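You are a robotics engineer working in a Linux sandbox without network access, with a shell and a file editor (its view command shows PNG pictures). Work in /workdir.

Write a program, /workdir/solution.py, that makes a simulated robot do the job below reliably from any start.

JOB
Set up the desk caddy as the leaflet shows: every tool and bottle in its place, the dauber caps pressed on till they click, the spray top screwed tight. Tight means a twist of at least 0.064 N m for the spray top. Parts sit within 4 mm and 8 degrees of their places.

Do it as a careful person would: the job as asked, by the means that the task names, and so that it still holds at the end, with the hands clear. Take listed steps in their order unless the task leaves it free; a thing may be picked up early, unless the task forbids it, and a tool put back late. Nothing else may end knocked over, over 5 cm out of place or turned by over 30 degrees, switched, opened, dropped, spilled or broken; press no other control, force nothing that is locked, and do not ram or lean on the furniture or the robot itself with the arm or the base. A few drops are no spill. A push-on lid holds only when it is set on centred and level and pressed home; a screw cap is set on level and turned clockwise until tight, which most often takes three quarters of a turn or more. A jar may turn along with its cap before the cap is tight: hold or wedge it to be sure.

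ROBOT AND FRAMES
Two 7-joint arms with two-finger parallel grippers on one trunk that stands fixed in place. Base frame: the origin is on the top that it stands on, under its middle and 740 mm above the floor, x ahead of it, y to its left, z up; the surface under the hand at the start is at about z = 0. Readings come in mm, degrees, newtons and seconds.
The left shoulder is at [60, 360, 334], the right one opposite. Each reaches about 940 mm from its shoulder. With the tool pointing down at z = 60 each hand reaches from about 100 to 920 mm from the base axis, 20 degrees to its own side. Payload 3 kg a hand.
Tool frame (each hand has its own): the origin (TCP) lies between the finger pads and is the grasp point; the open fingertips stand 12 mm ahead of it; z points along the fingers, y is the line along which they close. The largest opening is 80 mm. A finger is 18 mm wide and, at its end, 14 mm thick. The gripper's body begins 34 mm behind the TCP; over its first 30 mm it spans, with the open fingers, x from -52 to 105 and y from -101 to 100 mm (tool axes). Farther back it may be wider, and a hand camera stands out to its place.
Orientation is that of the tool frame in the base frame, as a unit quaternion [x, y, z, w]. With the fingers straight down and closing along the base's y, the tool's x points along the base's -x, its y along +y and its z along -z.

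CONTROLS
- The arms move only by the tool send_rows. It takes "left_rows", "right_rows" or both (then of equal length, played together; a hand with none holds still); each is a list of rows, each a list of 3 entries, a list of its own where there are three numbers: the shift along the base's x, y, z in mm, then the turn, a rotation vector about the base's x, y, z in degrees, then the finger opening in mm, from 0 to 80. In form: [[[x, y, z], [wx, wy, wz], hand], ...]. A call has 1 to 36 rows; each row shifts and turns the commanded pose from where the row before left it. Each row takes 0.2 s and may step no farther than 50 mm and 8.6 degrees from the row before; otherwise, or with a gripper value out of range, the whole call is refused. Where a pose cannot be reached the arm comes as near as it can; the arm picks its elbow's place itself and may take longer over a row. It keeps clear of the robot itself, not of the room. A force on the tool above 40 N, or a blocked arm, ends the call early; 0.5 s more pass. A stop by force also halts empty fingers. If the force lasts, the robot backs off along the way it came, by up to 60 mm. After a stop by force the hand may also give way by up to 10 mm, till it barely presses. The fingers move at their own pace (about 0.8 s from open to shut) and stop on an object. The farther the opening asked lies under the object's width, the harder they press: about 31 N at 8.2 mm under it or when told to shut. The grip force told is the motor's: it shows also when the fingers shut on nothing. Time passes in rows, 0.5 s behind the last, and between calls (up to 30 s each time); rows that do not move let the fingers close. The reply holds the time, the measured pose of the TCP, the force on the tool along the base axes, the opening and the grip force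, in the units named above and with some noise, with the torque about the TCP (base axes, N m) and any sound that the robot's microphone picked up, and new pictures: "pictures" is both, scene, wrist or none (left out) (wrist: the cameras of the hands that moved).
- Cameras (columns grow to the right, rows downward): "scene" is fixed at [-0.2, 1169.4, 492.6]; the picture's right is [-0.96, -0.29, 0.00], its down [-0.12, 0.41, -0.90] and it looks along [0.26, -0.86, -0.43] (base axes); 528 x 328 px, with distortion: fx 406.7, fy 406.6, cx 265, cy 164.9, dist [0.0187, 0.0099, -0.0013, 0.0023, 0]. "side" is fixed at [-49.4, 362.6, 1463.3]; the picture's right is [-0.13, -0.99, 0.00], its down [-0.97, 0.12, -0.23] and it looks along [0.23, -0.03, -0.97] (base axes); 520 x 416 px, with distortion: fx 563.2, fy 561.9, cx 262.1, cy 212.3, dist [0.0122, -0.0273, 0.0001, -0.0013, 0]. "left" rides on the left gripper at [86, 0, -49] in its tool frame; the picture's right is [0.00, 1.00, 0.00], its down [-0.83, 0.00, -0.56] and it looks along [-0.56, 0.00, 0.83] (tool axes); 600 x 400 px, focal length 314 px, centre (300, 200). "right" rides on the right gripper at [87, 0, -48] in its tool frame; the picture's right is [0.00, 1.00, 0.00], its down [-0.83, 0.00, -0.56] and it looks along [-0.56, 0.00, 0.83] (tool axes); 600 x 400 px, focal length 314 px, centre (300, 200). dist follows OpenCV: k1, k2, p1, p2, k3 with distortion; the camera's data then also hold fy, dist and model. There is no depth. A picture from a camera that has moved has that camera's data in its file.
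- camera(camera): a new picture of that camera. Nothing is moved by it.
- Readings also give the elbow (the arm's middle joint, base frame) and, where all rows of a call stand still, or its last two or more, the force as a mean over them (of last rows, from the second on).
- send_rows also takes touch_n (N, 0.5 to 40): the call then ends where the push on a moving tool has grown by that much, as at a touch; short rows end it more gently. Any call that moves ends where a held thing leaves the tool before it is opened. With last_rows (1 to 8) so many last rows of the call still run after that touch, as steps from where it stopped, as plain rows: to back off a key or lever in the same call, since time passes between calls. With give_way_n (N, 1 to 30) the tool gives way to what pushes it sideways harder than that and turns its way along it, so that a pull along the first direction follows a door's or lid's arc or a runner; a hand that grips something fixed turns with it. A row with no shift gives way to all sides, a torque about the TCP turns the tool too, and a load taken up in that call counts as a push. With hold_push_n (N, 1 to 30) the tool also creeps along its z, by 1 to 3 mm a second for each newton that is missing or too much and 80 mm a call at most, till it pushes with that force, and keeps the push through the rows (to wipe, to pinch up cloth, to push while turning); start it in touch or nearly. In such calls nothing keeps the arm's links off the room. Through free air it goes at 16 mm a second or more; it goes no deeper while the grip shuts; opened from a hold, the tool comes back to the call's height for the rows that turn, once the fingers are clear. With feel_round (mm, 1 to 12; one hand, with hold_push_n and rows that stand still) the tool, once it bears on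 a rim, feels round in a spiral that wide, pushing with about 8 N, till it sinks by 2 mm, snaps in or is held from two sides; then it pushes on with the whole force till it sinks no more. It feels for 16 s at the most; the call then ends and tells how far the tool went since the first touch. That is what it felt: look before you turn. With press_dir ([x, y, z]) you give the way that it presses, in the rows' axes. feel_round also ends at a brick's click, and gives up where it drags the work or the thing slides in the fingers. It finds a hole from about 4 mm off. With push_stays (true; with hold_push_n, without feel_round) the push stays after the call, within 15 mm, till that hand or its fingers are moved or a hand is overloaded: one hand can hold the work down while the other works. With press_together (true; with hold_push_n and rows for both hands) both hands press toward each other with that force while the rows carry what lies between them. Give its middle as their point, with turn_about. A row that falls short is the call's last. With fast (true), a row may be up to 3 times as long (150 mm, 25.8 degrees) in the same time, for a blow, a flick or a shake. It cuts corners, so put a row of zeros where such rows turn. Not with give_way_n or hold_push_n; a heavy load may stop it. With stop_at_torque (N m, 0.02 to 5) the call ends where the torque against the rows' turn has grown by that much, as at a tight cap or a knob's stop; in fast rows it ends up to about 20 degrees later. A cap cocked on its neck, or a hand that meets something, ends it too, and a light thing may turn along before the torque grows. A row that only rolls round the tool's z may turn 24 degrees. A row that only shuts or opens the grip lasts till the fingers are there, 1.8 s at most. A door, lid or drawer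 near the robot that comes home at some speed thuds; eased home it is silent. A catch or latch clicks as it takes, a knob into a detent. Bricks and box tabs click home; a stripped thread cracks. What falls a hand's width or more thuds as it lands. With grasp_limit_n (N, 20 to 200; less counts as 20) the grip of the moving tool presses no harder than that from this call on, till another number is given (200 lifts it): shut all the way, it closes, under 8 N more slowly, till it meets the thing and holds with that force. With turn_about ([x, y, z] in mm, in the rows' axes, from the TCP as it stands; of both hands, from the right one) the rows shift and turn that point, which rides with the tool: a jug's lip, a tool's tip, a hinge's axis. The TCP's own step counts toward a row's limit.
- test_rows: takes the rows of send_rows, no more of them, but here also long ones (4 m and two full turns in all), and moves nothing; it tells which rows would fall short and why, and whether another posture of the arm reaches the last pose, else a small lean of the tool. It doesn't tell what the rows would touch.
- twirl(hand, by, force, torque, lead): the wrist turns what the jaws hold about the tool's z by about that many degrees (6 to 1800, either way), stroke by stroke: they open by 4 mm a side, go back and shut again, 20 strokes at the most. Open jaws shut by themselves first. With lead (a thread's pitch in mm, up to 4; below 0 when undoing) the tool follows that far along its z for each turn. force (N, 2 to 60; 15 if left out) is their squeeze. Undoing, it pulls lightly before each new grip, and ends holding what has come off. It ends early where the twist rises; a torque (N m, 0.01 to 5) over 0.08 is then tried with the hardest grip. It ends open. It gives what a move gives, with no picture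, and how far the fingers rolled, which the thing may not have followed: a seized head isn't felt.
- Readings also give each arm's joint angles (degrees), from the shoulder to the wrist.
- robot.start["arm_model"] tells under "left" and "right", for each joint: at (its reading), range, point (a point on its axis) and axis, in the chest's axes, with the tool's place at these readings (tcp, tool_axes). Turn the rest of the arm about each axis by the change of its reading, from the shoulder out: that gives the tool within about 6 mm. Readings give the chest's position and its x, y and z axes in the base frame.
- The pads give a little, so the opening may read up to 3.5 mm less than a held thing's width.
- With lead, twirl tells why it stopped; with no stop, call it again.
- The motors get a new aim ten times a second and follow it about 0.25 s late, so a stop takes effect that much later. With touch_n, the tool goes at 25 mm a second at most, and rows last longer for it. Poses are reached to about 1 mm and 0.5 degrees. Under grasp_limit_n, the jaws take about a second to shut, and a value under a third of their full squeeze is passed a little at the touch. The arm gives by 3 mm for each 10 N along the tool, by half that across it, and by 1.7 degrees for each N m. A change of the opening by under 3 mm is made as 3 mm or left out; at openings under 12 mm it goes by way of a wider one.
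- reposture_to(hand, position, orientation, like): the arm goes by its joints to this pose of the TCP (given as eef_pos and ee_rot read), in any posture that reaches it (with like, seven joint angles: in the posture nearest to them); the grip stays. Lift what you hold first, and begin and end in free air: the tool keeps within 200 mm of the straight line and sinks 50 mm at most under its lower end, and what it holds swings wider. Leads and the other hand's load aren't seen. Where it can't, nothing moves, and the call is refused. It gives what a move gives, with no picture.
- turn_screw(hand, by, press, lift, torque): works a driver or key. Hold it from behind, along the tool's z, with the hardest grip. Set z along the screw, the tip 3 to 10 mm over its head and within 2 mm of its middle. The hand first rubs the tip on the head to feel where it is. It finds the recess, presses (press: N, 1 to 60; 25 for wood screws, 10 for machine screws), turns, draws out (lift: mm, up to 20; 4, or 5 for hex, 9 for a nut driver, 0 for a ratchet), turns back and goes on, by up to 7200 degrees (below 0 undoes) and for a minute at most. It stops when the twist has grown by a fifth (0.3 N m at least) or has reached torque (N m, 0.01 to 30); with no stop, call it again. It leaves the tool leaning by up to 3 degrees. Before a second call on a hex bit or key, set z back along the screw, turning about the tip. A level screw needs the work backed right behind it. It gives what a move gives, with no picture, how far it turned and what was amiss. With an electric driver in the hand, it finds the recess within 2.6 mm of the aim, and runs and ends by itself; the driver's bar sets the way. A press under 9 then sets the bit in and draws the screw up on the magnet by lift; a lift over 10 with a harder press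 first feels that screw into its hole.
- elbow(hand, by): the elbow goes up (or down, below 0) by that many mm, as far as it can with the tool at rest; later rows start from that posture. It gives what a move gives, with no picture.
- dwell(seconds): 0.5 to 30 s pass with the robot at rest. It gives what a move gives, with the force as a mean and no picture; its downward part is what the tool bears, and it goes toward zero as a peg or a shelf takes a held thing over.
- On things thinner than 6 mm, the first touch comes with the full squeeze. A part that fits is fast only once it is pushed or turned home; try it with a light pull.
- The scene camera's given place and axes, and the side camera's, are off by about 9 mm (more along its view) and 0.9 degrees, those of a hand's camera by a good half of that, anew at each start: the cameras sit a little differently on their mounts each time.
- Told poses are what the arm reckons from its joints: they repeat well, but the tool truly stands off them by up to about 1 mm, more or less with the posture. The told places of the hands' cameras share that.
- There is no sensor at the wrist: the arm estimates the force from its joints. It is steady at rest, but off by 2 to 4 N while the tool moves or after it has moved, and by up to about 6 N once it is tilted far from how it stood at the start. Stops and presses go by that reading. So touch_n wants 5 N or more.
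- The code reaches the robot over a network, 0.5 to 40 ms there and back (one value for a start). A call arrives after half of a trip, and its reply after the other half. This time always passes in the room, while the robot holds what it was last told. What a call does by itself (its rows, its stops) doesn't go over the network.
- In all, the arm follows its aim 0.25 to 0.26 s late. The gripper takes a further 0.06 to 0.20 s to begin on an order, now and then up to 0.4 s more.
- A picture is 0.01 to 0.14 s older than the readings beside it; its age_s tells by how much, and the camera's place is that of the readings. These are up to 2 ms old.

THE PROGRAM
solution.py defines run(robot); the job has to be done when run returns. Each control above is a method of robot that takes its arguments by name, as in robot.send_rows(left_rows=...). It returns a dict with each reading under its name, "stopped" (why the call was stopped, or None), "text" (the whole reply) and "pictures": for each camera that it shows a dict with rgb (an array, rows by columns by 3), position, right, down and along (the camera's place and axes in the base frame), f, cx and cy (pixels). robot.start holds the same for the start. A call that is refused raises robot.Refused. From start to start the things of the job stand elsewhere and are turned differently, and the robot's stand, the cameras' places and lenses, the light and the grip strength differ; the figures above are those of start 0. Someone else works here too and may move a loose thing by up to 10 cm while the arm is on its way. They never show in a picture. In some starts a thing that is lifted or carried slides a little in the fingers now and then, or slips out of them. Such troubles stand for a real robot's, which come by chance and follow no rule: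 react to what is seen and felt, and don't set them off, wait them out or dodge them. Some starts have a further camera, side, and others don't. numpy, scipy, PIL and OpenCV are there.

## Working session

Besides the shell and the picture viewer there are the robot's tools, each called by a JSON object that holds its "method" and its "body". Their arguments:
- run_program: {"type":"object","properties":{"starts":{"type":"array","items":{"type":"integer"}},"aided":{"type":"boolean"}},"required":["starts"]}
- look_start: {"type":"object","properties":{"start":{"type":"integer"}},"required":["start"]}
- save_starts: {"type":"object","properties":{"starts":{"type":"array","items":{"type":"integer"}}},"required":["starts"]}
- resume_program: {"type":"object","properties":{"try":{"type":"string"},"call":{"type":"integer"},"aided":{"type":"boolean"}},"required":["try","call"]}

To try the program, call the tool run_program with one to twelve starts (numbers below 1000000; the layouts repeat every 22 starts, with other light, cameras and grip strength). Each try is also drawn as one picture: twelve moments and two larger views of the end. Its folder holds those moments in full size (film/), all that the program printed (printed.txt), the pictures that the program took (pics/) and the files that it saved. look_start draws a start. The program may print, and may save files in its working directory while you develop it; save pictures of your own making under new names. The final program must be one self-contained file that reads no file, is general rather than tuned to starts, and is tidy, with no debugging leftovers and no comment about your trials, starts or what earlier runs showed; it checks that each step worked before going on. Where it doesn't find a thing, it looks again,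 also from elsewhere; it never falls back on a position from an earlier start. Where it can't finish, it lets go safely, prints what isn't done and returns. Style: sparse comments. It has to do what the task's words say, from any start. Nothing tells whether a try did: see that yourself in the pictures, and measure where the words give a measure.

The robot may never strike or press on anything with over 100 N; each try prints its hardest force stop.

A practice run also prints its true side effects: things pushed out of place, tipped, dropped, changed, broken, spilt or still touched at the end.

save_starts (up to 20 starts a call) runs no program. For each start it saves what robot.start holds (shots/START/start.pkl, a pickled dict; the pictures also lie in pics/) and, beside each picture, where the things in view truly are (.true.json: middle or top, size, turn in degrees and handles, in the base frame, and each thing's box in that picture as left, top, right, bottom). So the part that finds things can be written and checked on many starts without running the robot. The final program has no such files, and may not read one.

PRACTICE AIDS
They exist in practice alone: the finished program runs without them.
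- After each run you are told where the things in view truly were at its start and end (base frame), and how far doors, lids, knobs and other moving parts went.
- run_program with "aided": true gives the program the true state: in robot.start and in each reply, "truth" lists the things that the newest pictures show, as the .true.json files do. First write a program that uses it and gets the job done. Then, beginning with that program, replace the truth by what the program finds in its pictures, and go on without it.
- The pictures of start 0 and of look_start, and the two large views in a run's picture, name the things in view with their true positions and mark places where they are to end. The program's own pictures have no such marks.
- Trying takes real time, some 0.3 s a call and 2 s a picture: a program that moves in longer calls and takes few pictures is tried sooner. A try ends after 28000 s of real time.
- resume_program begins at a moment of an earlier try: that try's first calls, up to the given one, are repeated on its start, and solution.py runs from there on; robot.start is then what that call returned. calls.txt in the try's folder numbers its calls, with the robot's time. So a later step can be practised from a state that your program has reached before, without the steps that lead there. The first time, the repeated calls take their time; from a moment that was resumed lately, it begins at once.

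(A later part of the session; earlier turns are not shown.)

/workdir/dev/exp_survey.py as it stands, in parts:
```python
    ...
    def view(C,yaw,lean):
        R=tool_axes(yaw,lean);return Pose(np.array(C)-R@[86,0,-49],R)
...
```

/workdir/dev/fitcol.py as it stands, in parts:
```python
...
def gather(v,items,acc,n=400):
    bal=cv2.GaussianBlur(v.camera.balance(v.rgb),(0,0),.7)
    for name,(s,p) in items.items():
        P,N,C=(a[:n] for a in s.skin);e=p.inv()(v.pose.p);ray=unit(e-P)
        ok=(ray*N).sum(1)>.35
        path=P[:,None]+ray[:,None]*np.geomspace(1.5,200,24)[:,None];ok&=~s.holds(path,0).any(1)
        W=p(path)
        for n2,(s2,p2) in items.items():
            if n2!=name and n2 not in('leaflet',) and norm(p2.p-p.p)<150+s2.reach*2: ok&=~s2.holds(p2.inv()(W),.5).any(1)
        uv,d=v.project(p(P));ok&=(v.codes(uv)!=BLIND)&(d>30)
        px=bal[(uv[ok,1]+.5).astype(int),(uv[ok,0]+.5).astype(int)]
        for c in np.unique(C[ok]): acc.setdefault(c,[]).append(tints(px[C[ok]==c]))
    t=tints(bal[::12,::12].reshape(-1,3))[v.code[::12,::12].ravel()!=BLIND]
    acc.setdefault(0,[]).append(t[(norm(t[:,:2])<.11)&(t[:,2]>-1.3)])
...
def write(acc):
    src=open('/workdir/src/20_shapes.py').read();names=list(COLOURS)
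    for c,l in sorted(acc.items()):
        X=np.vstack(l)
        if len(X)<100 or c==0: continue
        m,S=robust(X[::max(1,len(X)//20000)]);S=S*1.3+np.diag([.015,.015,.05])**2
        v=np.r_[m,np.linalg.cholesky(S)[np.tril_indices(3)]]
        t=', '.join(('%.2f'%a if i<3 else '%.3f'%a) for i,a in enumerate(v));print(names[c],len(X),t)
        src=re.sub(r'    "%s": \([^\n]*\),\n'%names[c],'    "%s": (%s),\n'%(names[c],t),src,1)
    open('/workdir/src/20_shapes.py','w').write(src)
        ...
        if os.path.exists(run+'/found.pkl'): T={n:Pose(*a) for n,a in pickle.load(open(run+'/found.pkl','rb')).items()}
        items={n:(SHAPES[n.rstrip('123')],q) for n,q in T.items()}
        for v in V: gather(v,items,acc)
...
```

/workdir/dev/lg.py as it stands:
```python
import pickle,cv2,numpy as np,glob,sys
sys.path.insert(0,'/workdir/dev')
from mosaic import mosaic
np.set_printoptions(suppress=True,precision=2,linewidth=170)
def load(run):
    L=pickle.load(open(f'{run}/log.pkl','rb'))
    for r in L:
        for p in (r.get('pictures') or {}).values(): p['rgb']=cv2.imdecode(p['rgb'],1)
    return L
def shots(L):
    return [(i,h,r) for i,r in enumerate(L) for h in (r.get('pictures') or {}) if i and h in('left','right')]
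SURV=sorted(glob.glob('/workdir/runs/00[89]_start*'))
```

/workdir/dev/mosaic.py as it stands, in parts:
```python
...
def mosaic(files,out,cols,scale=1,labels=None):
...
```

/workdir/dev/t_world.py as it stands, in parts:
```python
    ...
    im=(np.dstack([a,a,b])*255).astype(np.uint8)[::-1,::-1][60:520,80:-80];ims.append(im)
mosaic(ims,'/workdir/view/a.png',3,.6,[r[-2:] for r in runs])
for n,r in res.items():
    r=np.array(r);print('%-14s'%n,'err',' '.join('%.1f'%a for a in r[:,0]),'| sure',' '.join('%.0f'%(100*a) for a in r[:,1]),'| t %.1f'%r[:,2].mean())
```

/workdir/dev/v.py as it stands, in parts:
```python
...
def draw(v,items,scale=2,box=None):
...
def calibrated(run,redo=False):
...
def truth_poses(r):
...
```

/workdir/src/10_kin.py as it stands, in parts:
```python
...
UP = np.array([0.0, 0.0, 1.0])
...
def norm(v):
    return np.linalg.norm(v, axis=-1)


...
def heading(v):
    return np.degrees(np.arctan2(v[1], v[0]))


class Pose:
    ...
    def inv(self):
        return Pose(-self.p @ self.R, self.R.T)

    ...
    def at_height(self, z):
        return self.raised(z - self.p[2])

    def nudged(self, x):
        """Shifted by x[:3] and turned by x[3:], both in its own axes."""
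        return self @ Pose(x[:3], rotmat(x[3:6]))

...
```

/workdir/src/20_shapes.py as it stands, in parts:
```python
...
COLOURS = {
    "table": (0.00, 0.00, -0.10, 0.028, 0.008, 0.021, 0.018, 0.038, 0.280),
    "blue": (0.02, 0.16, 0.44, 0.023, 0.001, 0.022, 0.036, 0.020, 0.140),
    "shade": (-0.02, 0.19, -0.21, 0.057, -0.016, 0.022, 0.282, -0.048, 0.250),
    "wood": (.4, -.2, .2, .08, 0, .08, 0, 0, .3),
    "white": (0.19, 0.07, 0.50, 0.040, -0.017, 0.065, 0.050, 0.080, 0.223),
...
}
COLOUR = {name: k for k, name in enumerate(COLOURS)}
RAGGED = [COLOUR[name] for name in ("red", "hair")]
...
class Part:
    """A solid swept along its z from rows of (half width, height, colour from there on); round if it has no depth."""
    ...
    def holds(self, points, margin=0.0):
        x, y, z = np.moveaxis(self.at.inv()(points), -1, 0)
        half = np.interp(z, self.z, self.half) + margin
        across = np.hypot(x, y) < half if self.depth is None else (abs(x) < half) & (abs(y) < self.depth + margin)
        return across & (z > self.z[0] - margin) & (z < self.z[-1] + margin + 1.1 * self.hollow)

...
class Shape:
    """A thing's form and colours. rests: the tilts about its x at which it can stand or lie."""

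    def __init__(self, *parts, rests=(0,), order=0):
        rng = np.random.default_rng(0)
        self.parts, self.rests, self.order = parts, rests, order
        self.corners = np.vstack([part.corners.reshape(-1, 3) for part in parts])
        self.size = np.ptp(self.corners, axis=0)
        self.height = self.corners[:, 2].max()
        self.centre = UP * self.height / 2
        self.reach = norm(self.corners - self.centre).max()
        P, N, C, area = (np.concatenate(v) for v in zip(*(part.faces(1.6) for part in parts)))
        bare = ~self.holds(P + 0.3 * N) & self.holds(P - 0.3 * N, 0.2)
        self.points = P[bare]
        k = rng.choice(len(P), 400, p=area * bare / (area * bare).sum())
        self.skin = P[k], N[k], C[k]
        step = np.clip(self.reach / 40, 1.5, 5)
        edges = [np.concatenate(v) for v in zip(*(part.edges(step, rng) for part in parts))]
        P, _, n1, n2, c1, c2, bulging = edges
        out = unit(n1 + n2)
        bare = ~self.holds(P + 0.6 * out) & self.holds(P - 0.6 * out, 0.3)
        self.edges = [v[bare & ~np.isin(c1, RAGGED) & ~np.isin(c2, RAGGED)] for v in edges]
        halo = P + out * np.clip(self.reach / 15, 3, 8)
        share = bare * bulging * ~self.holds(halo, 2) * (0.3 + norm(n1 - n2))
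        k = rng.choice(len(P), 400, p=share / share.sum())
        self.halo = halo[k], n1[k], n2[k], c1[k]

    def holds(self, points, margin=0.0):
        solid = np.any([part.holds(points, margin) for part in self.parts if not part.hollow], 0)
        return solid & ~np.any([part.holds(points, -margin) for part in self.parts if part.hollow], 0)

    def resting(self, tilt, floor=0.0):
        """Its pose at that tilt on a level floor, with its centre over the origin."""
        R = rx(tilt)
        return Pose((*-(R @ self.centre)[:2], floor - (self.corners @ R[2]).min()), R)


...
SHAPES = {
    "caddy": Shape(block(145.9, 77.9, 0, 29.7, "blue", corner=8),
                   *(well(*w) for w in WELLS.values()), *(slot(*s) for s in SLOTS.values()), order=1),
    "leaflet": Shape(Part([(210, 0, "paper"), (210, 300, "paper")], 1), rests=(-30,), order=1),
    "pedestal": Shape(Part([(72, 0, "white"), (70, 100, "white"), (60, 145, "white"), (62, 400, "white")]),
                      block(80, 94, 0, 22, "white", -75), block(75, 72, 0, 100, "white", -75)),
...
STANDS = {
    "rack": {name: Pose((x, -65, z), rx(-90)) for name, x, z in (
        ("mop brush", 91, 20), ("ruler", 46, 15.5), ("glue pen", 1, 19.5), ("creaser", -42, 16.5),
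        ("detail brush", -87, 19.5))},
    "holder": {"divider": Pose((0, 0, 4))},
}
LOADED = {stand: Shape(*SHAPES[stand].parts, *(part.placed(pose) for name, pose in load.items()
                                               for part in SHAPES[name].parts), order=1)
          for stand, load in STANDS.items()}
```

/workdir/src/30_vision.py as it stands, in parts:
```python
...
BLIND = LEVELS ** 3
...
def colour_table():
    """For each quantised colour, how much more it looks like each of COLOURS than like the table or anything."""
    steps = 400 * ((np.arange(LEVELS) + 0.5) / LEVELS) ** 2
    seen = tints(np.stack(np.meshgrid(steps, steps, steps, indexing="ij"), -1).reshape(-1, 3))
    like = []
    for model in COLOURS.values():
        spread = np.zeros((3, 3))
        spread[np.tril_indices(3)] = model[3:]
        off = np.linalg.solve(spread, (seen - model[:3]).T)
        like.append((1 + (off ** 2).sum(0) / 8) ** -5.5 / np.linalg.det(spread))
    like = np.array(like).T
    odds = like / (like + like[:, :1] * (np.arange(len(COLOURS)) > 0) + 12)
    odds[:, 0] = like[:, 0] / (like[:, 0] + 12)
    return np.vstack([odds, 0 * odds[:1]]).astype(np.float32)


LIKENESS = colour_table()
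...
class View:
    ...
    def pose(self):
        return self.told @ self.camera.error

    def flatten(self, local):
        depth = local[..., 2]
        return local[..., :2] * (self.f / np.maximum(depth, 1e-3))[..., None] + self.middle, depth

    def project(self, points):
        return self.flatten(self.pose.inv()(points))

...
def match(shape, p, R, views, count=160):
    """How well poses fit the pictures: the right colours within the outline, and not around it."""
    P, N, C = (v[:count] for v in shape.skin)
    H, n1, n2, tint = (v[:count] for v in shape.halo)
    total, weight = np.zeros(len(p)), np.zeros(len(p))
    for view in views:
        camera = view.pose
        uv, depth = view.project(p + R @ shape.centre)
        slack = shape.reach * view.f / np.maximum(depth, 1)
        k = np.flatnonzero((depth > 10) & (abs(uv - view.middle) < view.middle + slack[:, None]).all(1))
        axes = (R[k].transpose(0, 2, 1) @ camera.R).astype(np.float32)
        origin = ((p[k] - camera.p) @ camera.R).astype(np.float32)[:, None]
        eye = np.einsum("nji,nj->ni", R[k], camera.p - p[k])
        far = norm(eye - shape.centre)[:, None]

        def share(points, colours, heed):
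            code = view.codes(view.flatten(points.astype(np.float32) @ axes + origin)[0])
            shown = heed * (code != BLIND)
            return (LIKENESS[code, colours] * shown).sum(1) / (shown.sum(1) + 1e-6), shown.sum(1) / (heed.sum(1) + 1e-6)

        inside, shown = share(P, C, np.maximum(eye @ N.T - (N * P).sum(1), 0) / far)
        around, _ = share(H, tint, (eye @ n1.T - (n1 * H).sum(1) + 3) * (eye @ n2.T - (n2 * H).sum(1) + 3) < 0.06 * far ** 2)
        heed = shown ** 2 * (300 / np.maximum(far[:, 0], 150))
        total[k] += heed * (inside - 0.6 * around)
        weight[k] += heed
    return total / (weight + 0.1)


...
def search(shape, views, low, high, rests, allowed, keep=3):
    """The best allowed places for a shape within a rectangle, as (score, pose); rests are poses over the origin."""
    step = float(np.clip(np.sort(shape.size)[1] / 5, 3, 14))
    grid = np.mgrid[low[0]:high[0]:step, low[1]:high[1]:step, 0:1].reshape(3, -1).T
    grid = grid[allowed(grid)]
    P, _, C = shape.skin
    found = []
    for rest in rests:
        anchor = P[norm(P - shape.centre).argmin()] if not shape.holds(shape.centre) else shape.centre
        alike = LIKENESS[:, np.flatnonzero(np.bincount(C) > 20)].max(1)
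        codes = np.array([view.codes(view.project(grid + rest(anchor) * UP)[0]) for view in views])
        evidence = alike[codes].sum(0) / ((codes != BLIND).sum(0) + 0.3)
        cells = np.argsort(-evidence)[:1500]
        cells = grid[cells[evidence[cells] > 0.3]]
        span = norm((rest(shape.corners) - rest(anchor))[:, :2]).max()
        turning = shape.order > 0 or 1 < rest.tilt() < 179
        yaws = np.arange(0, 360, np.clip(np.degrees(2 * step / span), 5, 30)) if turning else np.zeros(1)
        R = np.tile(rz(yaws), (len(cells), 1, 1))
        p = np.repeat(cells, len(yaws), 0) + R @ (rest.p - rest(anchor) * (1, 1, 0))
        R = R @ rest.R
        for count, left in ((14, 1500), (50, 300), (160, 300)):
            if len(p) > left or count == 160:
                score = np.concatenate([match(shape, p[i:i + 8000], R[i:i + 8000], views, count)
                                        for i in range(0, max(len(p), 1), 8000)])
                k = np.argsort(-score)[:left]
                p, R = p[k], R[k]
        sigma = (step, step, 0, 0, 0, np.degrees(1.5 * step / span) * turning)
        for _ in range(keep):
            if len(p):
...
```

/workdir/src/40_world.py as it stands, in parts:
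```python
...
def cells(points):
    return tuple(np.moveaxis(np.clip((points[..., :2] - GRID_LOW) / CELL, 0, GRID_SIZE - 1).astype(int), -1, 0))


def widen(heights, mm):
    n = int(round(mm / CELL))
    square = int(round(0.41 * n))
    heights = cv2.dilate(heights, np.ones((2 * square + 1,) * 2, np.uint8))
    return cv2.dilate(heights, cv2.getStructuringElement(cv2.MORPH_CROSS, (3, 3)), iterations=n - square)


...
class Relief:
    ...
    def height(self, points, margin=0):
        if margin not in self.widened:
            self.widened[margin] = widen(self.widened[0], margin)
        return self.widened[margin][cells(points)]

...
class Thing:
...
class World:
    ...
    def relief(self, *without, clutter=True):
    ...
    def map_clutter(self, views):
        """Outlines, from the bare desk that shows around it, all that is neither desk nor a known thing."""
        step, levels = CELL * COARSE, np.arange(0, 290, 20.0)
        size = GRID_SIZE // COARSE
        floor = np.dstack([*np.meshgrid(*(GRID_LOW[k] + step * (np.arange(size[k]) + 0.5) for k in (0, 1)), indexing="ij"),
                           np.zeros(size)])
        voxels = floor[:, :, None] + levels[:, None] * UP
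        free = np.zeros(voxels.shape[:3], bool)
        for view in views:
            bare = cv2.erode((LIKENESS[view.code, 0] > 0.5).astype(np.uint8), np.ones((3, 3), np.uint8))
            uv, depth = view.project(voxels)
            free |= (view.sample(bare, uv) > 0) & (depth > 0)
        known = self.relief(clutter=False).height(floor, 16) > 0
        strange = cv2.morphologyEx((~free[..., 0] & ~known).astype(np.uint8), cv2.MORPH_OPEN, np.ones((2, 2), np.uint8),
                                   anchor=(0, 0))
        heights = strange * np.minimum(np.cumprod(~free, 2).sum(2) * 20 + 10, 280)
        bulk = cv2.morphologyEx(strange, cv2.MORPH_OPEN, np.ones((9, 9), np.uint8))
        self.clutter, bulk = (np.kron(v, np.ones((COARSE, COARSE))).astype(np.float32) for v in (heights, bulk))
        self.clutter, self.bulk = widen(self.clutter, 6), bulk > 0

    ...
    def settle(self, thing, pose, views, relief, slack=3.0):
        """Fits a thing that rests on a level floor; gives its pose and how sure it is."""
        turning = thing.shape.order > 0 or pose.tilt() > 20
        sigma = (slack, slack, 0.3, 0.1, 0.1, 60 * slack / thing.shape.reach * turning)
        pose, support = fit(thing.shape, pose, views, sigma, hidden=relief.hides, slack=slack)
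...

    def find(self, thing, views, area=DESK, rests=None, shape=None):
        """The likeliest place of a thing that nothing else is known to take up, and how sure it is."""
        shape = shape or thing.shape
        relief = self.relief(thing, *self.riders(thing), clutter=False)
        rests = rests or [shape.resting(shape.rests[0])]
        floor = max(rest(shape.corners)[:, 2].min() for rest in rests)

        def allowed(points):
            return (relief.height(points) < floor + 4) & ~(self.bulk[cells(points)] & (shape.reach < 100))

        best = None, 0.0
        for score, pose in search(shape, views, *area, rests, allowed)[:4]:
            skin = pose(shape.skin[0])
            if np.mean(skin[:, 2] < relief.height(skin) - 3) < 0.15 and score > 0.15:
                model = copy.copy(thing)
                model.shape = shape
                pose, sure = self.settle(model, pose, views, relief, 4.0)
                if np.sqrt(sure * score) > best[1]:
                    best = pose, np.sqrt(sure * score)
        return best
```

View /workdir/view/a.png

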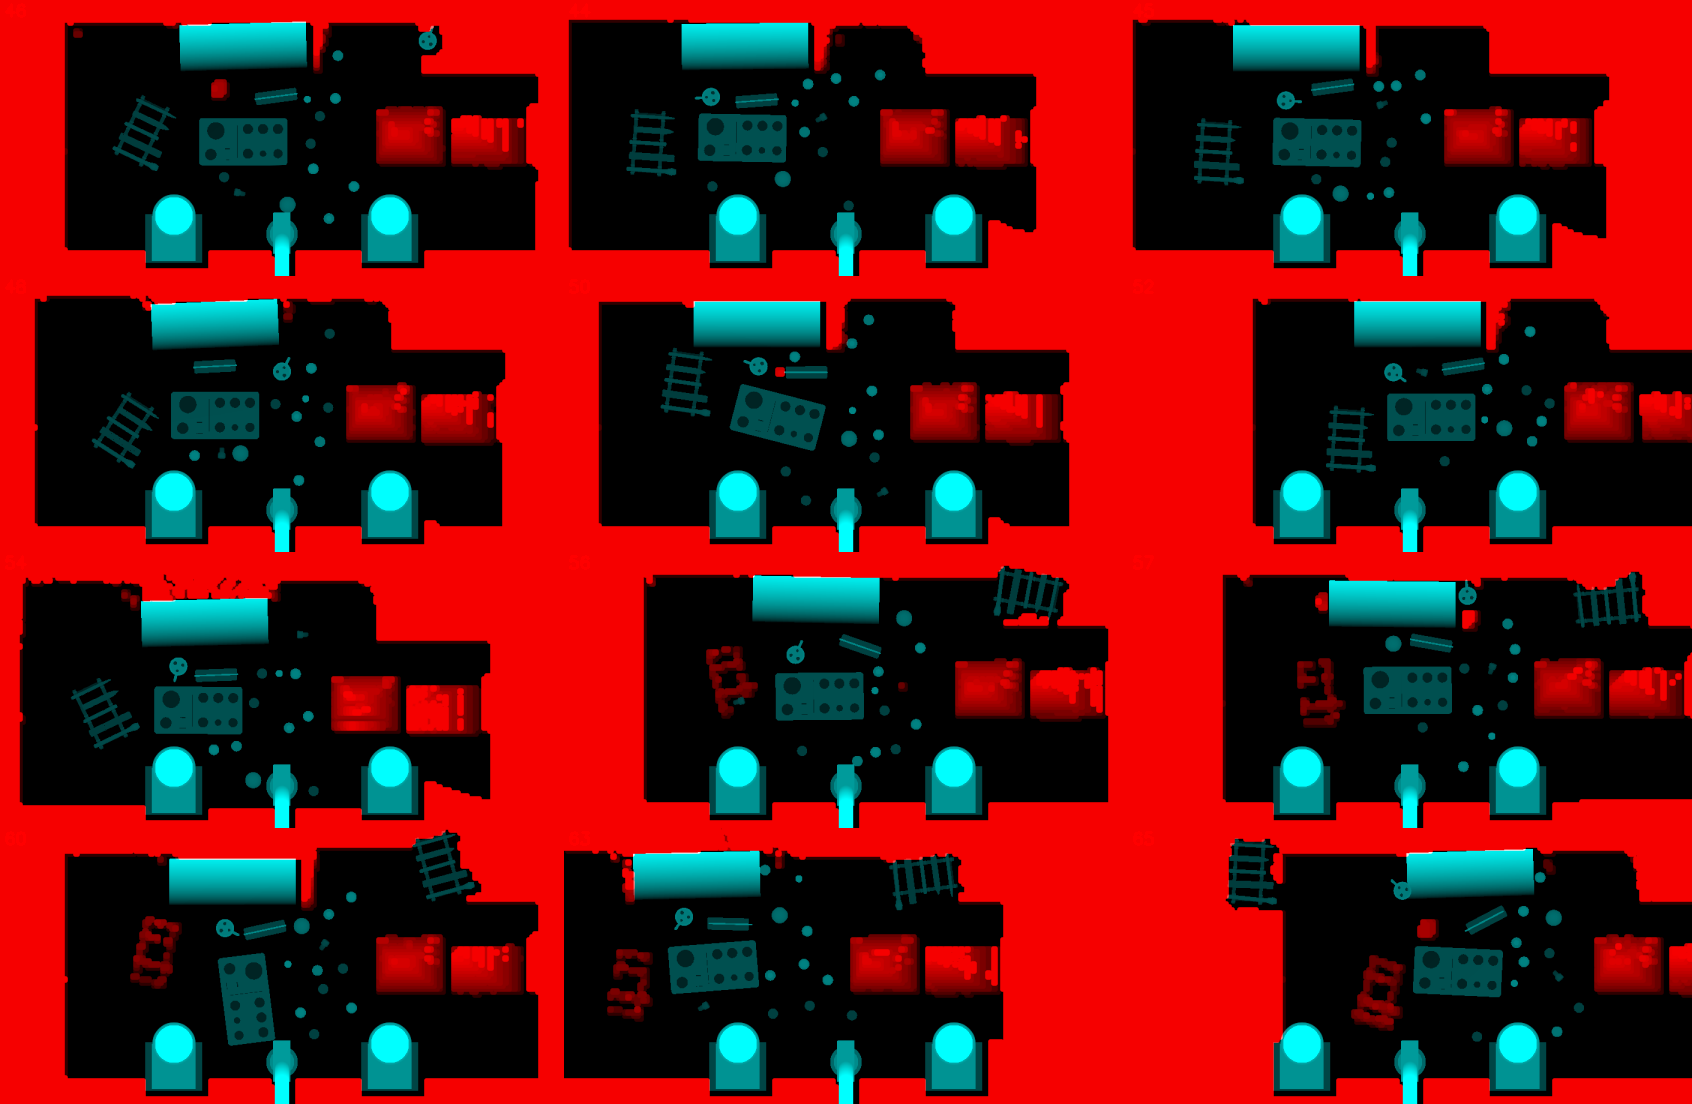

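```bash
cd /workdir && cat > dev/mkfound.py <<'E'
"""truth-seeded poses for all things in the surveys -> found.pkl"""
import sys; sys.path.insert(0,'/workdir/dev')
from v import *
off={}
for run in SURV:
    L,V,cams,p=calibrated(run);T=truth_poses(L[0]);F={n:Pose(*a) for n,a in pickle.load(open(run+'/found.pkl','rb')).items()}
    W=World([np.array([60,360,334.]),np.array([60,-360,334.])])
    T.pop('cap',0);F.update(T);F['caddy']=p
    F['rack']=T['glue pen']@STANDS['rack']['glue pen'].inv();F['rack'].p[2]=0
    F['holder']=T['divider'].at_height(0)
    if run[-2:]=='56' and norm(F['spray top'].p[:2]-[345,-160])>40: F.pop('spray top')
    for n,q in F.items(): W[n].pose=q
    for n in F:
        if n!='caddy': W[n].pose,s=W.settle(W[n],W[n].pose,V,W.relief(W[n],clutter=False),2.5);off.setdefault(n,[]).append(s)
    for st,ld in STANDS.items():
        for n in ld: off.setdefault(n+'@',[]).append((W[st].pose.inv()@W[n].pose).p)
    pickle.dump({n:(t.pose.p,t.pose.R) for n,t in W.things.items() if t.pose is not None},open(run+'/found.pkl','wb'))
for n,a in off.items(): print(n,np.mean(a,0).round(2),np.std(a,0).round(2),end=' | ')
E
sed -i "s/SHAPES\[n.rstrip('123')\]/Thing(n).shape/; s/if n2!=name and n2 not in('leaflet',) and/if n2!=name and/" dev/fitcol.py
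python dev/mkfound.py && python dev/fitcol.py | cut -c1-90 && python - <<'E'
import sys; sys.path.insert(0,'dev')
from v import *
ims=[]
for k,idx in ((7,(1,3,13,14)),(4,(1,3,13,14))):
    run=SURV[k];L,V,cams,p=calibrated(run);F={n:Pose(*a) for n,a in pickle.load(open(run+'/found.pkl','rb')).items()}
    print(F['leaflet'].p,heading(F['leaflet'].R[:,0]))
    for i in idx[:3]: ims.append(draw(V[i],[(Thing(n).shape,F[n]) for n in F if n in('leaflet','rack','holder')],1)[130:])
mosaic(ims,'view/a.png',3,1)
E
```

```text
leaflet 0.52 0.06 | rack 0.44 0.03 | holder 0.65 0.08 | black dauber 0.65 0.04 | teal dauber 0.61 0.04 | pink dauber 0.64 0.04 | spritz bottle 0.62 0.03 | mister 0.75 0.05 | scrubber 0.78 0.03 | dome brush 0.56 0.04 | cup 0.76 0.01 | divider 0.64 0.04 | ruler 0.84 0.07 | creaser 0.84 0.03 | glue pen 0.84 0.02 | detail brush 0.66 0.03 | mop brush 0.61 0.03 | first cap 0.85 0.04 | second cap 0.84 0.05 | third cap 0.81 0.06 | spray top 0.64 0.05 | mop brush@ [ 91.11 -63.35  19.94] [1.66 0.52 0.41] | ruler@ [ 46.01 -64.85  15.9 ] [1.66 0.15 0.31] | glue pen@ [  0.84 -64.33  19.97] [1.67 0.16 0.3 ] | creaser@ [-42.01 -64.49  17.07] [1.66 0.1  0.27] | detail brush@ [-87.02 -62.83  18.86] [1.65 0.42 0.38] | divider@ [0.72 0.31 4.14] [0.5  0.19 0.26] | blue 18454 0.02, 0.16, 0.43, 0.023, 0.000, 0.022, 0.043, 0.016, 0.148
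shade 6883 -0.02, 0.19, -0.26, 0.056, -0.015, 0.022, 0.289, -0.042, 0.261
wood 25752 0.37, -0.22, -0.07, 0.049, -0.043, 0.049, 0.039, 0.161, 0.315
white 42337 0.18, 0.12, 0.56, 0.024, 0.004, 0.028, 0.058, 0.055, 0.123
black 24621 0.16, 0.06, -1.10, 0.076, 0.021, 0.049, 0.041, 0.032, 0.367
teal 5958 -0.52, 0.06, -0.52, 0.242, -0.001, 0.031, 0.152, 0.113, 0.179
pink 4834 0.66, 0.22, -0.17, 0.083, 0.034, 0.029, 0.003, 0.114, 0.186
navy 8723 0.05, 0.74, -1.12, 0.122, 0.053, 0.185, 0.220, -0.087, 0.208
lilac 9050 0.32, 0.36, -0.06, 0.048, 0.065, 0.058, -0.060, -0.225, 0.326
slate 4965 0.16, 0.30, -0.33, 0.063, 0.012, 0.026, 0.012, 0.056, 0.142
red 5024 0.58, 0.09, 0.02, 0.225, 0.018, 0.026, -0.166, 0.115, 0.209
pale 3173 0.26, 0.04, -0.03, 0.033, 0.001, 0.025, 0.027, 0.093, 0.190
rose 4250 0.34, 0.08, 0.16, 0.039, 0.003, 0.026, -0.025, 0.097, 0.206
steel 9451 0.21, 0.03, 0.22, 0.043, -0.003, 0.042, 0.049, 0.213, 0.202
cream 21787 0.25, -0.17, 0.43, 0.056, -0.038, 0.038, -0.028, 0.019, 0.151
mint 10361 -0.22, -0.05, 0.11, 0.048, 0.011, 0.025, 0.036, 0.108, 0.157
denim 10444 0.08, 0.27, -0.17, 0.044, -0.023, 0.039, -0.007, 0.035, 0.184
card 7693 0.22, 0.04, 0.34, 0.035, -0.014, 0.038, 0.001, 0.057, 0.167
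frost 13273 0.14, 0.08, 0.07, 0.033, 0.018, 0.020, 0.078, 0.038, 0.116
tan 1275 0.16, -0.06, -0.55, 0.074, -0.014, 0.036, -0.030, 0.134, 0.240
mirror 1820 0.01, -0.03, -0.30, 0.040, 0.003, 0.037, 0.003, 0.080, 0.135
hair 7493 0.16, 0.06, -0.98, 0.103, 0.038, 0.036, -0.210, 0.135, 0.527
chrome 3543 0.20, 0.01, -0.03, 0.052, -0.031, 0.062, 0.029, 0.089, 0.238
ivory 16576 0.20, 0.01, 0.53, 0.041, -0.035, 0.042, 0.002, 0.031, 0.141
glaze 4665 0.16, 0.06, -0.15, 0.070, 0.017, 0.037, 0.082, 0.066, 0.240
bore 501 0.23, 0.05, -0.25, 0.027, -0.002, 0.024, -0.050, 0.211, 0.309
paper 6707 0.19, 0.04, 0.29, 0.056, -0.017, 0.030, 0.159, -0.015, 0.220
[545.45 101.46   0.76] -91.16376098669909
[544.52 297.74   0.88] -90.06438338615078/workdir/dev/fitcol.py:30: DeprecationWarning: 'count' is passed as positional argument
  src=re.sub(r'    "%s": \([^\n]*\),\n'%names[c],'    "%s": (%s),\n'%(names[c],t),src,1)
```

View /workdir/view/a.png

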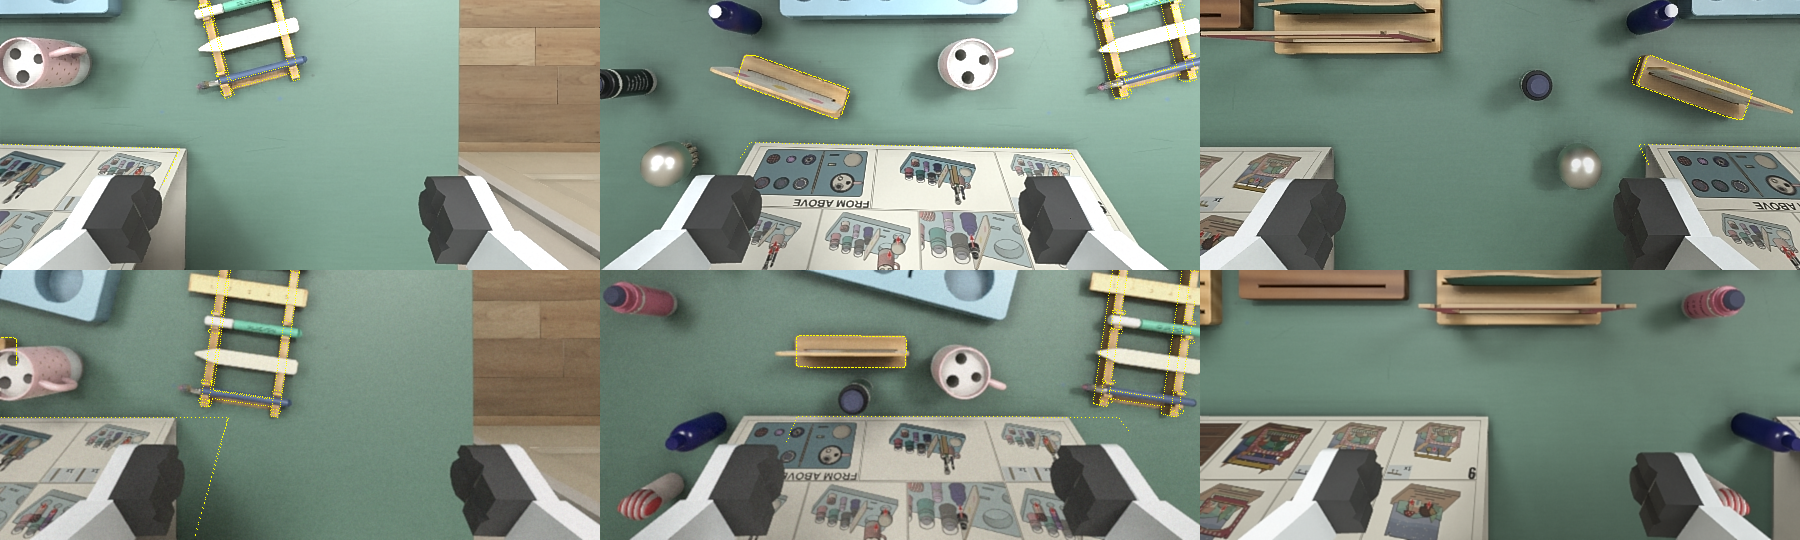

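```bash
cd /workdir && python - <<'E'
import re
p='src/20_shapes.py';s=open(p).read()
s=re.sub(r'    "paper": \([^\n]*\n','',s)
s=s.replace('COLOUR = {name: k for k, name in enumerate(COLOURS)}','COLOUR = {name: k for k, name in enumerate([*COLOURS, "any"])}')
s=s.replace('''Shape(Part([(210, 0, "paper"), (210, 300, "paper")], 1), rests=(-30,), order=1)''','''Shape(Part([(210, 0, "any"), (210, 300, "any")], 1), rests=(-30,), order=1)''')
s=s.replace('''rests=(0,), order=0):
        rng''','''rests=(0,), order=0, grain=None):
        rng''')
s=s.replace('''        self.height = self.corners''','''        self.grain = grain or float(np.clip(np.sort(self.size)[1] / 5, 3, 14))
        self.height = self.corners''')
s=s.replace("for part in SHAPES[name].parts), order=1)","for part in SHAPES[name].parts), order=1, grain=6)")
s=s.replace('("mop brush", 91, 20), ("ruler", 46, 15.5), ("glue pen", 1, 19.5), ("creaser", -42, 16.5),\n        ("detail brush", -87, 19.5))','("mop brush", 91, 20), ("ruler", 46, 15.5), ("glue pen", 1, 19.6), ("creaser", -42, 16.5),\n        ("detail brush", -87, 18.8))')
open(p,'w').write(s)
p='src/30_vision.py';s=open(p).read()
s=s.replace("    return np.vstack([odds, 0 * odds[:1]])","    odds = np.c_[odds, 1 - odds[:, 0]]\n    return np.vstack([odds, 0 * odds[:1]])")
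s=s.replace("    step = float(np.clip(np.sort(shape.size)[1] / 5, 3, 14))\n","    step = shape.grain\n")
open(p,'w').write(s)
p='src/40_world.py';s=open(p).read()
s=s.replace("~(self.bulk[cells(points)] & (shape.reach < 100))","~(self.bulk[cells(points)] & (shape.reach < 150))")
s=s.replace("self.clutter, self.bulk = widen(self.clutter, 6), bulk > 0","self.clutter, self.bulk = widen(self.clutter, 6), widen(bulk, 8) > 0")
s=s.replace("pose, sure = self.settle(model, pose, views, relief, 4.0)","pose, sure = self.settle(model, pose, views, relief, max(4.0, shape.reach / 12))")
open(p,'w').write(s)
p='dev/fitcol.py';s=open(p).read()
s=s.replace("or c==0:","or c==0 or c>=len(COLOURS):").replace("src,1)","src,count=1)")
open(p,'w').write(s)
p='dev/t_world.py';s=open(p).read()
s=s.replace("run+'/found.pkl'","run+'/found2.pkl'").replace("print('%-14s'%n,'err',' '.join('%.1f'%a for a in r[:,0]),","print('%-14s'%n,'err',' '.join('%.1f'%a for a in r[:,0] if a>2),")
s=s.replace("mosaic(ims,'/workdir/view/a.png',3,.6","mosaic(ims,'/workdir/view/a.png',4,.4")
open(p,'w').write(s)
E
grep -n "caddy" src/20_shapes.py | head -3; python -c "
import sys; sys.path.insert(0,'dev')
from v import *
print({n:round(s.reach) for n,s in {**SHAPES,**LOADED}.items()})"; time python dev/t_world.py all
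```

```text
175:# The leaflet's plan of the caddy: x runs towards the bottles, y to the back.
185:    "caddy": Shape(block(145.9, 77.9, 0, 29.7, "blue", corner=8),
{'caddy': 163, 'leaflet': 258, 'pedestal': 270, 'mast': 446, 'holder': 82, 'rack': 140, 'divider': 78, 'black dauber': 42, 'teal dauber': 42, 'pink dauber': 42, 'cap': 19, 'spritz bottle': 42, 'mister': 42, 'scrubber': 34, 'spray top': 20, 'dome brush': 34, 'cup': 57, 'glue pen': 61, 'detail brush': 73, 'mop brush': 82, 'ruler': 76, 'creaser': 65}
map            err  | sure 0 0 0 0 0 0 0 0 0 0 0 0 | t 0.3
leaflet        err  | sure 59 67 77 78 72 69 76 76 78 77 62 75 | t 1.2
rack           err  | sure 56 51 61 63 60 61 57 55 58 51 41 51 | t 3.6
mop brush      err 2.4 2.3 | sure 59 65 57 61 59 61 56 63 63 62 63 54 | t 0.0
ruler          err  | sure 88 87 91 92 91 83 86 67 81 90 87 82 | t 0.0
glue pen       err  | sure 78 76 81 77 77 77 74 80 79 76 80 75 | t 0.0
creaser        err  | sure 79 80 87 86 92 84 77 77 86 83 81 81 | t 0.0
detail brush   err 3.4 3.1 2.2 3.8 4.1 2.4 | sure 68 67 65 64 67 63 61 73 72 69 64 65 | t 0.0
holder         err  | sure 5 35 72 69 70 74 49 62 73 54 58 43 | t 1.3
divider        err 739.4 45.8 5.2 4.3 5.7 15.8 17.9 | sure 4 23 47 26 24 28 34 45 20 60 31 33 | t 0.0
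cup            err  | sure 59 51 62 66 69 55 51 57 59 56 70 56 | t 1.4
black dauber   err  | sure 64 58 62 61 57 62 62 63 64 55 60 55 | t 0.6
teal dauber    err  | sure 57 57 53 54 59 59 47 59 62 53 62 61 | t 0.6
pink dauber    err  | sure 61 65 60 59 62 63 59 67 64 64 64 64 | t 0.6
spritz bottle  err  | sure 59 54 60 59 58 56 57 52 54 61 60 56 | t 0.4
mister         err  | sure 75 76 73 74 72 64 74 69 78 73 83 73 | t 0.5
scrubber       err 999.0 | sure 76 74 75 73 77 71 69 70 76 74 0 70 | t 0.2
dome brush     err 999.0 620.0 999.0 999.0 | sure 0 34 58 0 56 55 0 63 61 58 58 56 | t 0.3
first cap      err  | sure 84 83 85 83 82 84 79 86 86 83 84 82 | t 0.4
second cap     err  | sure 80 81 83 79 82 80 77 84 81 82 81 78 | t 0.3
third cap      err  | sure 79 73 80 78 81 74 75 84 75 80 77 76 | t 0.2
spray top      err  | sure 59 63 62 69 59 64 57 63 69 66 68 70 | t 0.5
real	2m50.534s
user	3m21.907s
sys	0m0.567s
```

View /workdir/view/a.png

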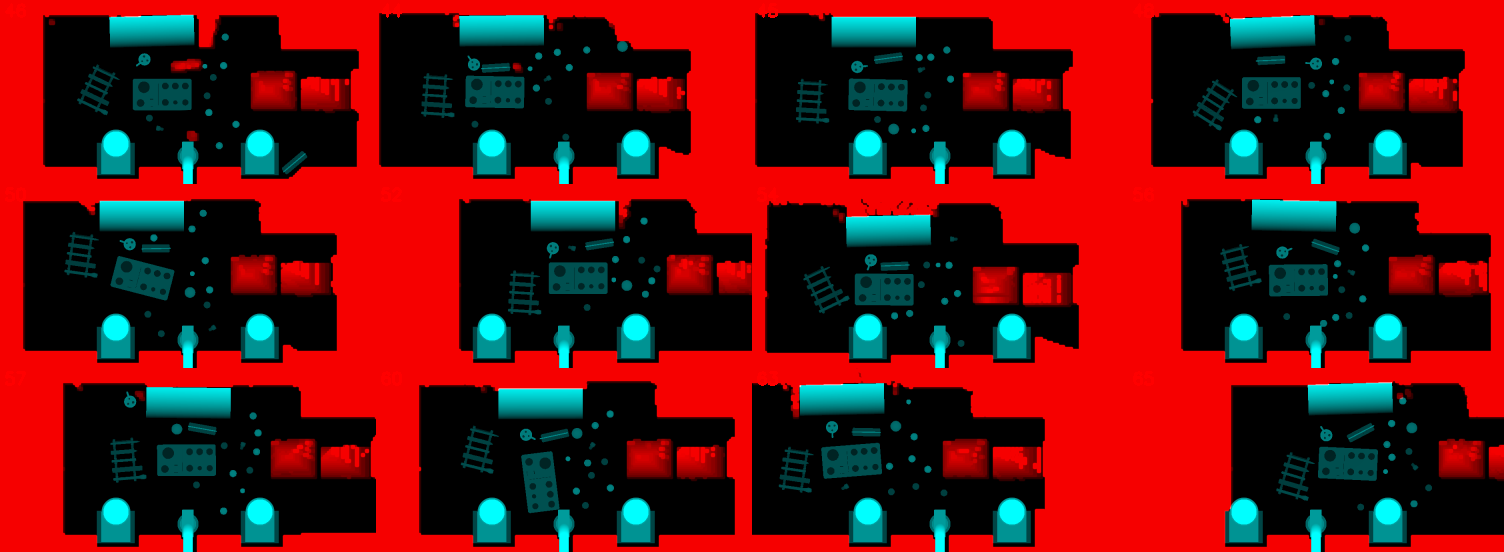

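```bash
cd /workdir && cat > /tmp/d1.py <<'E'
import sys; sys.path.insert(0,'/workdir/dev')
from v import *
for k,n in ((0,'holder'),(1,'holder'),(6,'holder'),(0,'dome brush'),(1,'dome brush'),(3,'dome brush'),(10,'scrubber')):
    run=SURV[k];L,V,cams,p=calibrated(run);V=[v for v in V if v.pose.p[2]>370];F={n:Pose(*a) for n,a in pickle.load(open(run+'/found.pkl','rb')).items()}
    W=World([np.array([60,360,334.]),np.array([60,-360,334.])]);W['caddy'].pose=p;W.map_clutter(V)
    s=LOADED.get(n,SHAPES[n]);q=F[n]
    P,_,C=s.skin;anchor = P[norm(P - s.centre).argmin()] if not s.holds(s.centre) else s.centre
    alike = LIKENESS[:, np.flatnonzero(np.bincount(C) > 20)].max(1)
    codes=np.array([v.codes(v.project(q(anchor))[0]) for v in V])
    print(run[-2:],n,'bulk',W.bulk[cells(q.p)],'ev %.2f'%(alike[codes].sum()/((codes!=BLIND).sum()+.3)),'match',[match(s,q.p[None],q.R[None],V,c).round(2) for c in(14,50,160,400)],[(round(a,2),round(norm(b.p-q.p))) for a,b in search(s,V,*DESK,[s.resting(0)],lambda g:~W.bulk[cells(g)])])
E
python /tmp/d1.py | sed 's/np.float64//g; s/array//g'
```

```text
46 holder bulk False ev 0.78 match [([0.42]), ([0.69]), ([0.68]), ([0.69])] [((0.24), 590), ((0.24), 595), ((0.23), 624)]
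44 holder bulk False ev 0.90 match [([0.47]), ([0.68]), ([0.71]), ([0.73])] [((0.26), 616), ((0.25), 779), ((0.23), 703)]
54 holder bulk False ev 0.62 match [([0.58]), ([0.6]), ([0.63]), ([0.64])] [((0.27), 676), ((0.24), 749), ((0.19), 631)]
46 dome brush bulk False ev 0.89 match [([0.6]), ([0.62]), ([0.54]), ([0.53])] [((0.59), 304), ((0.59), 343), ((0.58), 404)]
44 dome brush bulk False ev 0.88 match [([0.68]), ([0.59]), ([0.6]), ([0.57])] [((0.58), 525), ((0.57), 621), ((0.56), 158)]
48 dome brush bulk False ev 0.91 match [([0.59]), ([0.52]), ([0.55]), ([0.55])] [((0.58), 482), ((0.58), 215), ((0.57), 461)]
63 scrubber bulk False ev 0.62 match [([0.55]), ([0.57]), ([0.62]), ([0.63])] [((0.64), 1), ((0.44), 915), ((0.42), 800)]
```

```bash
cd /workdir && python - <<'E'
p='src/20_shapes.py';s=open(p).read()
s=s.replace("        self.skin = P[k], N[k], C[k]\n","        self.skin = P[k], N[k], C[k]\n        self.colour = np.bincount(C[k], 1.05 + N[k, 2]).argmax()\n")
open(p,'w').write(s)
p='src/30_vision.py';s=open(p).read()
s=s.replace('''        def share(points, colours, heed):
            code = view.codes(view.flatten(points.astype(np.float32) @ axes + origin)[0])
            shown = heed * (code != BLIND)
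            return (LIKENESS[code, colours] * shown).sum(1) / (shown.sum(1) + 1e-6), shown.sum(1) / (heed.sum(1) + 1e-6)

        inside, shown = share(P, C, np.maximum(eye @ N.T - (N * P).sum(1), 0) / far)
        around, _ = share(H, tint, (eye @ n1.T - (n1 * H).sum(1) + 3) * (eye @ n2.T - (n2 * H).sum(1) + 3) < 0.06 * far ** 2)
''','''        def share(points, heed, *colours):
            code = view.codes(view.flatten(points.astype(np.float32) @ axes + origin)[0])
            shown, like = heed * (code != BLIND), np.max([LIKENESS[code, c] for c in colours], 0)
            return (like * shown).sum(1) / (shown.sum(1) + 1e-6), shown.sum(1) / (heed.sum(1) + 1e-6)

        inside, shown = share(P, np.maximum(eye @ N.T - (N * P).sum(1), 0) / far, C)
        limb = (eye @ n1.T - (n1 * H).sum(1) + 3) * (eye @ n2.T - (n2 * H).sum(1) + 3) < 0.06 * far ** 2
        around, _ = share(H, limb, tint, shape.colour)
''').replace("(inside - 0.6 * around)","(inside - 0.7 * around)")
open(p,'w').write(s)
E
cat > /tmp/d1.py <<'E'
import sys; sys.path.insert(0,'/workdir/dev')
from v import *
import v as vv
for k,n in ((0,'holder'),(1,'holder'),(6,'holder'),(0,'dome brush'),(1,'dome brush'),(3,'dome brush'),(10,'scrubber')):
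    run=SURV[k];L,V,cams,p=calibrated(run);V=[v for v in V if v.pose.p[2]>370];F={n:Pose(*a) for n,a in pickle.load(open(run+'/found.pkl','rb')).items()}
    W=World([np.array([60,360,334.]),np.array([60,-360,334.])]);W['caddy'].pose=p;W.map_clutter(V)
    W['leaflet'].pose=F['leaflet'];W['rack'].pose=F['rack']
    s=LOADED.get(n,SHAPES[n]);q=F[n];rel=W.relief(clutter=False)
    al=lambda g:~W.bulk[cells(g)]&(rel.height(g)<4)
    P,_,C=s.skin;anchor = P[norm(P - s.centre).argmin()] if not s.holds(s.centre) else s.centre
    alike = LIKENESS[:, np.flatnonzero(np.bincount(C) > 20)].max(1)
    g=np.mgrid[DESK[0][0]:DESK[1][0]:s.grain,DESK[0][1]:DESK[1][1]:s.grain,0:1].reshape(3,-1).T;g=g[al(g)]+anchor*UP
    codes=np.array([v.codes(v.project(g)[0]) for v in V]);ev=alike[codes].sum(0)/((codes!=BLIND).sum(0)+.3)
    print(run[-2:],n,al(q.p),'n>.3',(ev>.3).sum(),'n>.6',(ev>.6).sum(),'match',[match(s,q.p[None],q.R[None],V,c).round(2) for c in(14,400)],[(round(a,2),round(norm(b.p-q.p)),b.p.round()[:2]) for a,b in search(s,V,*DESK,[s.resting(0)],al)],W.find(W[n],V,shape=s)[1].__round__(2))
E
python /tmp/d1.py | sed 's/np.float64//g; s/array//g'
```

```text
46 holder True n>.3 2107 n>.6 782 match [([0.41]), ([0.68])] [((0.1), 748, ([ -37., -540.])), ((0.09), 759, ([ -28., -562.])), ((0.09), 352, ([108., -21.]))] 0.0
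44 holder True n>.3 2022 n>.6 889 match [([0.44]), ([0.72])] [((0.49), 33, ([441., 331.])), ((0.14), 625, ([ 544., -319.])), ((0.08), 690, ([  87., -292.]))] 0.37
54 holder True n>.3 2279 n>.6 715 match [([0.53]), ([0.59])] [((0.58), 2, ([370., 221.])), ((0.51), 12, ([369., 231.])), ((0.32), 57, ([369., 163.]))] 0.56
46 dome brush True n>.3 3594 n>.6 544 match [([0.52]), ([0.45])] [((0.47), 2, ([100., -19.])), ((0.25), 294, ([ 66., 273.])), ((0.2), 232, ([191., 194.]))] 0.52
44 dome brush True n>.3 3618 n>.6 558 match [([0.6]), ([0.48])] [((0.49), 0, ([183., 211.])), ((0.37), 609, ([ 550., -276.])), ((0.24), 652, ([ 546., -332.]))] 0.51
48 dome brush True n>.3 3810 n>.6 574 match [([0.49]), ([0.46])] [((0.46), 0, ([189., 138.])), ((0.27), 209, ([119., 335.])), ((0.25), 181, ([ 73., 277.]))] 0.48
63 scrubber True n>.3 662 n>.6 255 match [([0.49]), ([0.62])] [((0.63), 1, ([640., 269.])), ((0.37), 916, ([  75., -452.])), ((0.35), 162, ([484., 224.]))] 0.72
```

```bash
cd /workdir && cat > /tmp/d1.py <<'E'
import sys; sys.path.insert(0,'/workdir/dev')
from v import *
for k,n in ((0,'holder'),(1,'holder')):
    run=SURV[k];L,V,cams,p=calibrated(run);V=[v for v in V if v.pose.p[2]>370];F={n:Pose(*a) for n,a in pickle.load(open(run+'/found.pkl','rb')).items()}
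    s=LOADED.get(n,SHAPES[n]);q=F[n];print(q.p,heading(q.R[:,0]))
    alike = LIKENESS[:, np.flatnonzero(np.bincount(s.skin[2]) > 20)].max(1)
    for d in(-4,-3,-2,0,2,3,4):
        r=q.nudged([0,d,0,0,0,0]);codes=np.array([v.codes(v.project(r(s.centre))[0]) for v in V])
        print(d,match(s,r.p[None],r.R[None],V,160),alike[codes][codes!=BLIND])
E
python /tmp/d1.py
```

```text
[457.73  20.5   -0.37] -82.4022979418664
-4 [0.45] [0.73 0.97 0.28 0.91 0.59]
-3 [0.52] [0.73 0.98 0.97 0.89 0.51]
-2 [0.61] [0.96 0.97 0.92 0.89 0.95]
0 [0.67] [0.83 0.73 0.96 0.9  0.72]
2 [0.59] [0.32 0.69 0.98 0.73 0.98]
3 [0.53] [0.32 0.01 0.99 0.73 0.95]
4 [0.48] [0.07 0.04 0.79 0.97 0.59]
[443.72 297.78  -0.02] -85.74473884850799
-4 [0.43] [0.97 0.72 0.99 0.98 0.98]
-3 [0.54] [0.97 0.97 0.99 0.94 0.98]
-2 [0.62] [0.96 0.96 0.98 0.98 0.65]
0 [0.69] [0.97 0.95 0.94 0.98 0.94]
2 [0.65] [0.83 0.51 0.87 0.8  0.69]
3 [0.62] [0.83 0.98 0.04 0.86 0.95]
4 [0.51] [0.8  0.08 0.   0.93 0.98]
```

```bash
cd /workdir && sed -i 's/((14, 1500), (50, 300), (160, 300))/((30, 4000), (80, 400), (160, 300))/' src/30_vision.py && time python dev/t_world.py all | grep -v "cap \|dauber"
```

```text
map            err  | sure 0 0 0 0 0 0 0 0 0 0 0 0 | t 0.2
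leaflet        err  | sure 58 66 76 77 71 69 77 76 78 77 61 75 | t 1.7
rack           err  | sure 52 52 59 60 58 54 59 53 56 48 43 49 | t 4.6
mop brush      err 2.4 2.3 | sure 59 65 57 61 59 61 56 63 63 62 64 54 | t 0.0
ruler          err  | sure 88 87 91 92 91 83 86 67 81 90 87 82 | t 0.0
glue pen       err  | sure 78 76 81 77 77 77 74 80 79 76 80 75 | t 0.0
creaser        err  | sure 79 80 87 86 92 84 77 77 86 82 80 81 | t 0.0
detail brush   err 3.4 3.1 2.2 3.8 2.4 | sure 68 67 65 64 67 63 60 73 72 69 66 65 | t 0.0
holder         err  | sure 66 65 71 73 70 73 56 65 72 67 74 63 | t 2.2
divider        err 5.2 | sure 42 54 47 27 25 28 57 45 20 66 23 56 | t 0.0
cup            err  | sure 54 48 60 64 68 54 50 56 59 55 68 54 | t 1.5
spritz bottle  err  | sure 59 53 60 58 58 56 57 52 53 60 59 56 | t 0.4
mister         err  | sure 74 76 72 73 72 63 73 68 77 72 82 72 | t 0.5
scrubber       err  | sure 73 70 73 70 75 67 65 68 74 70 71 67 | t 0.3
dome brush     err  | sure 52 52 53 48 52 51 53 60 56 54 54 53 | t 0.4
spray top      err  | sure 59 62 62 68 58 63 57 62 68 65 68 69 | t 0.7
real	3m25.579s
user	4m55.470s
sys	0m0.543s
```

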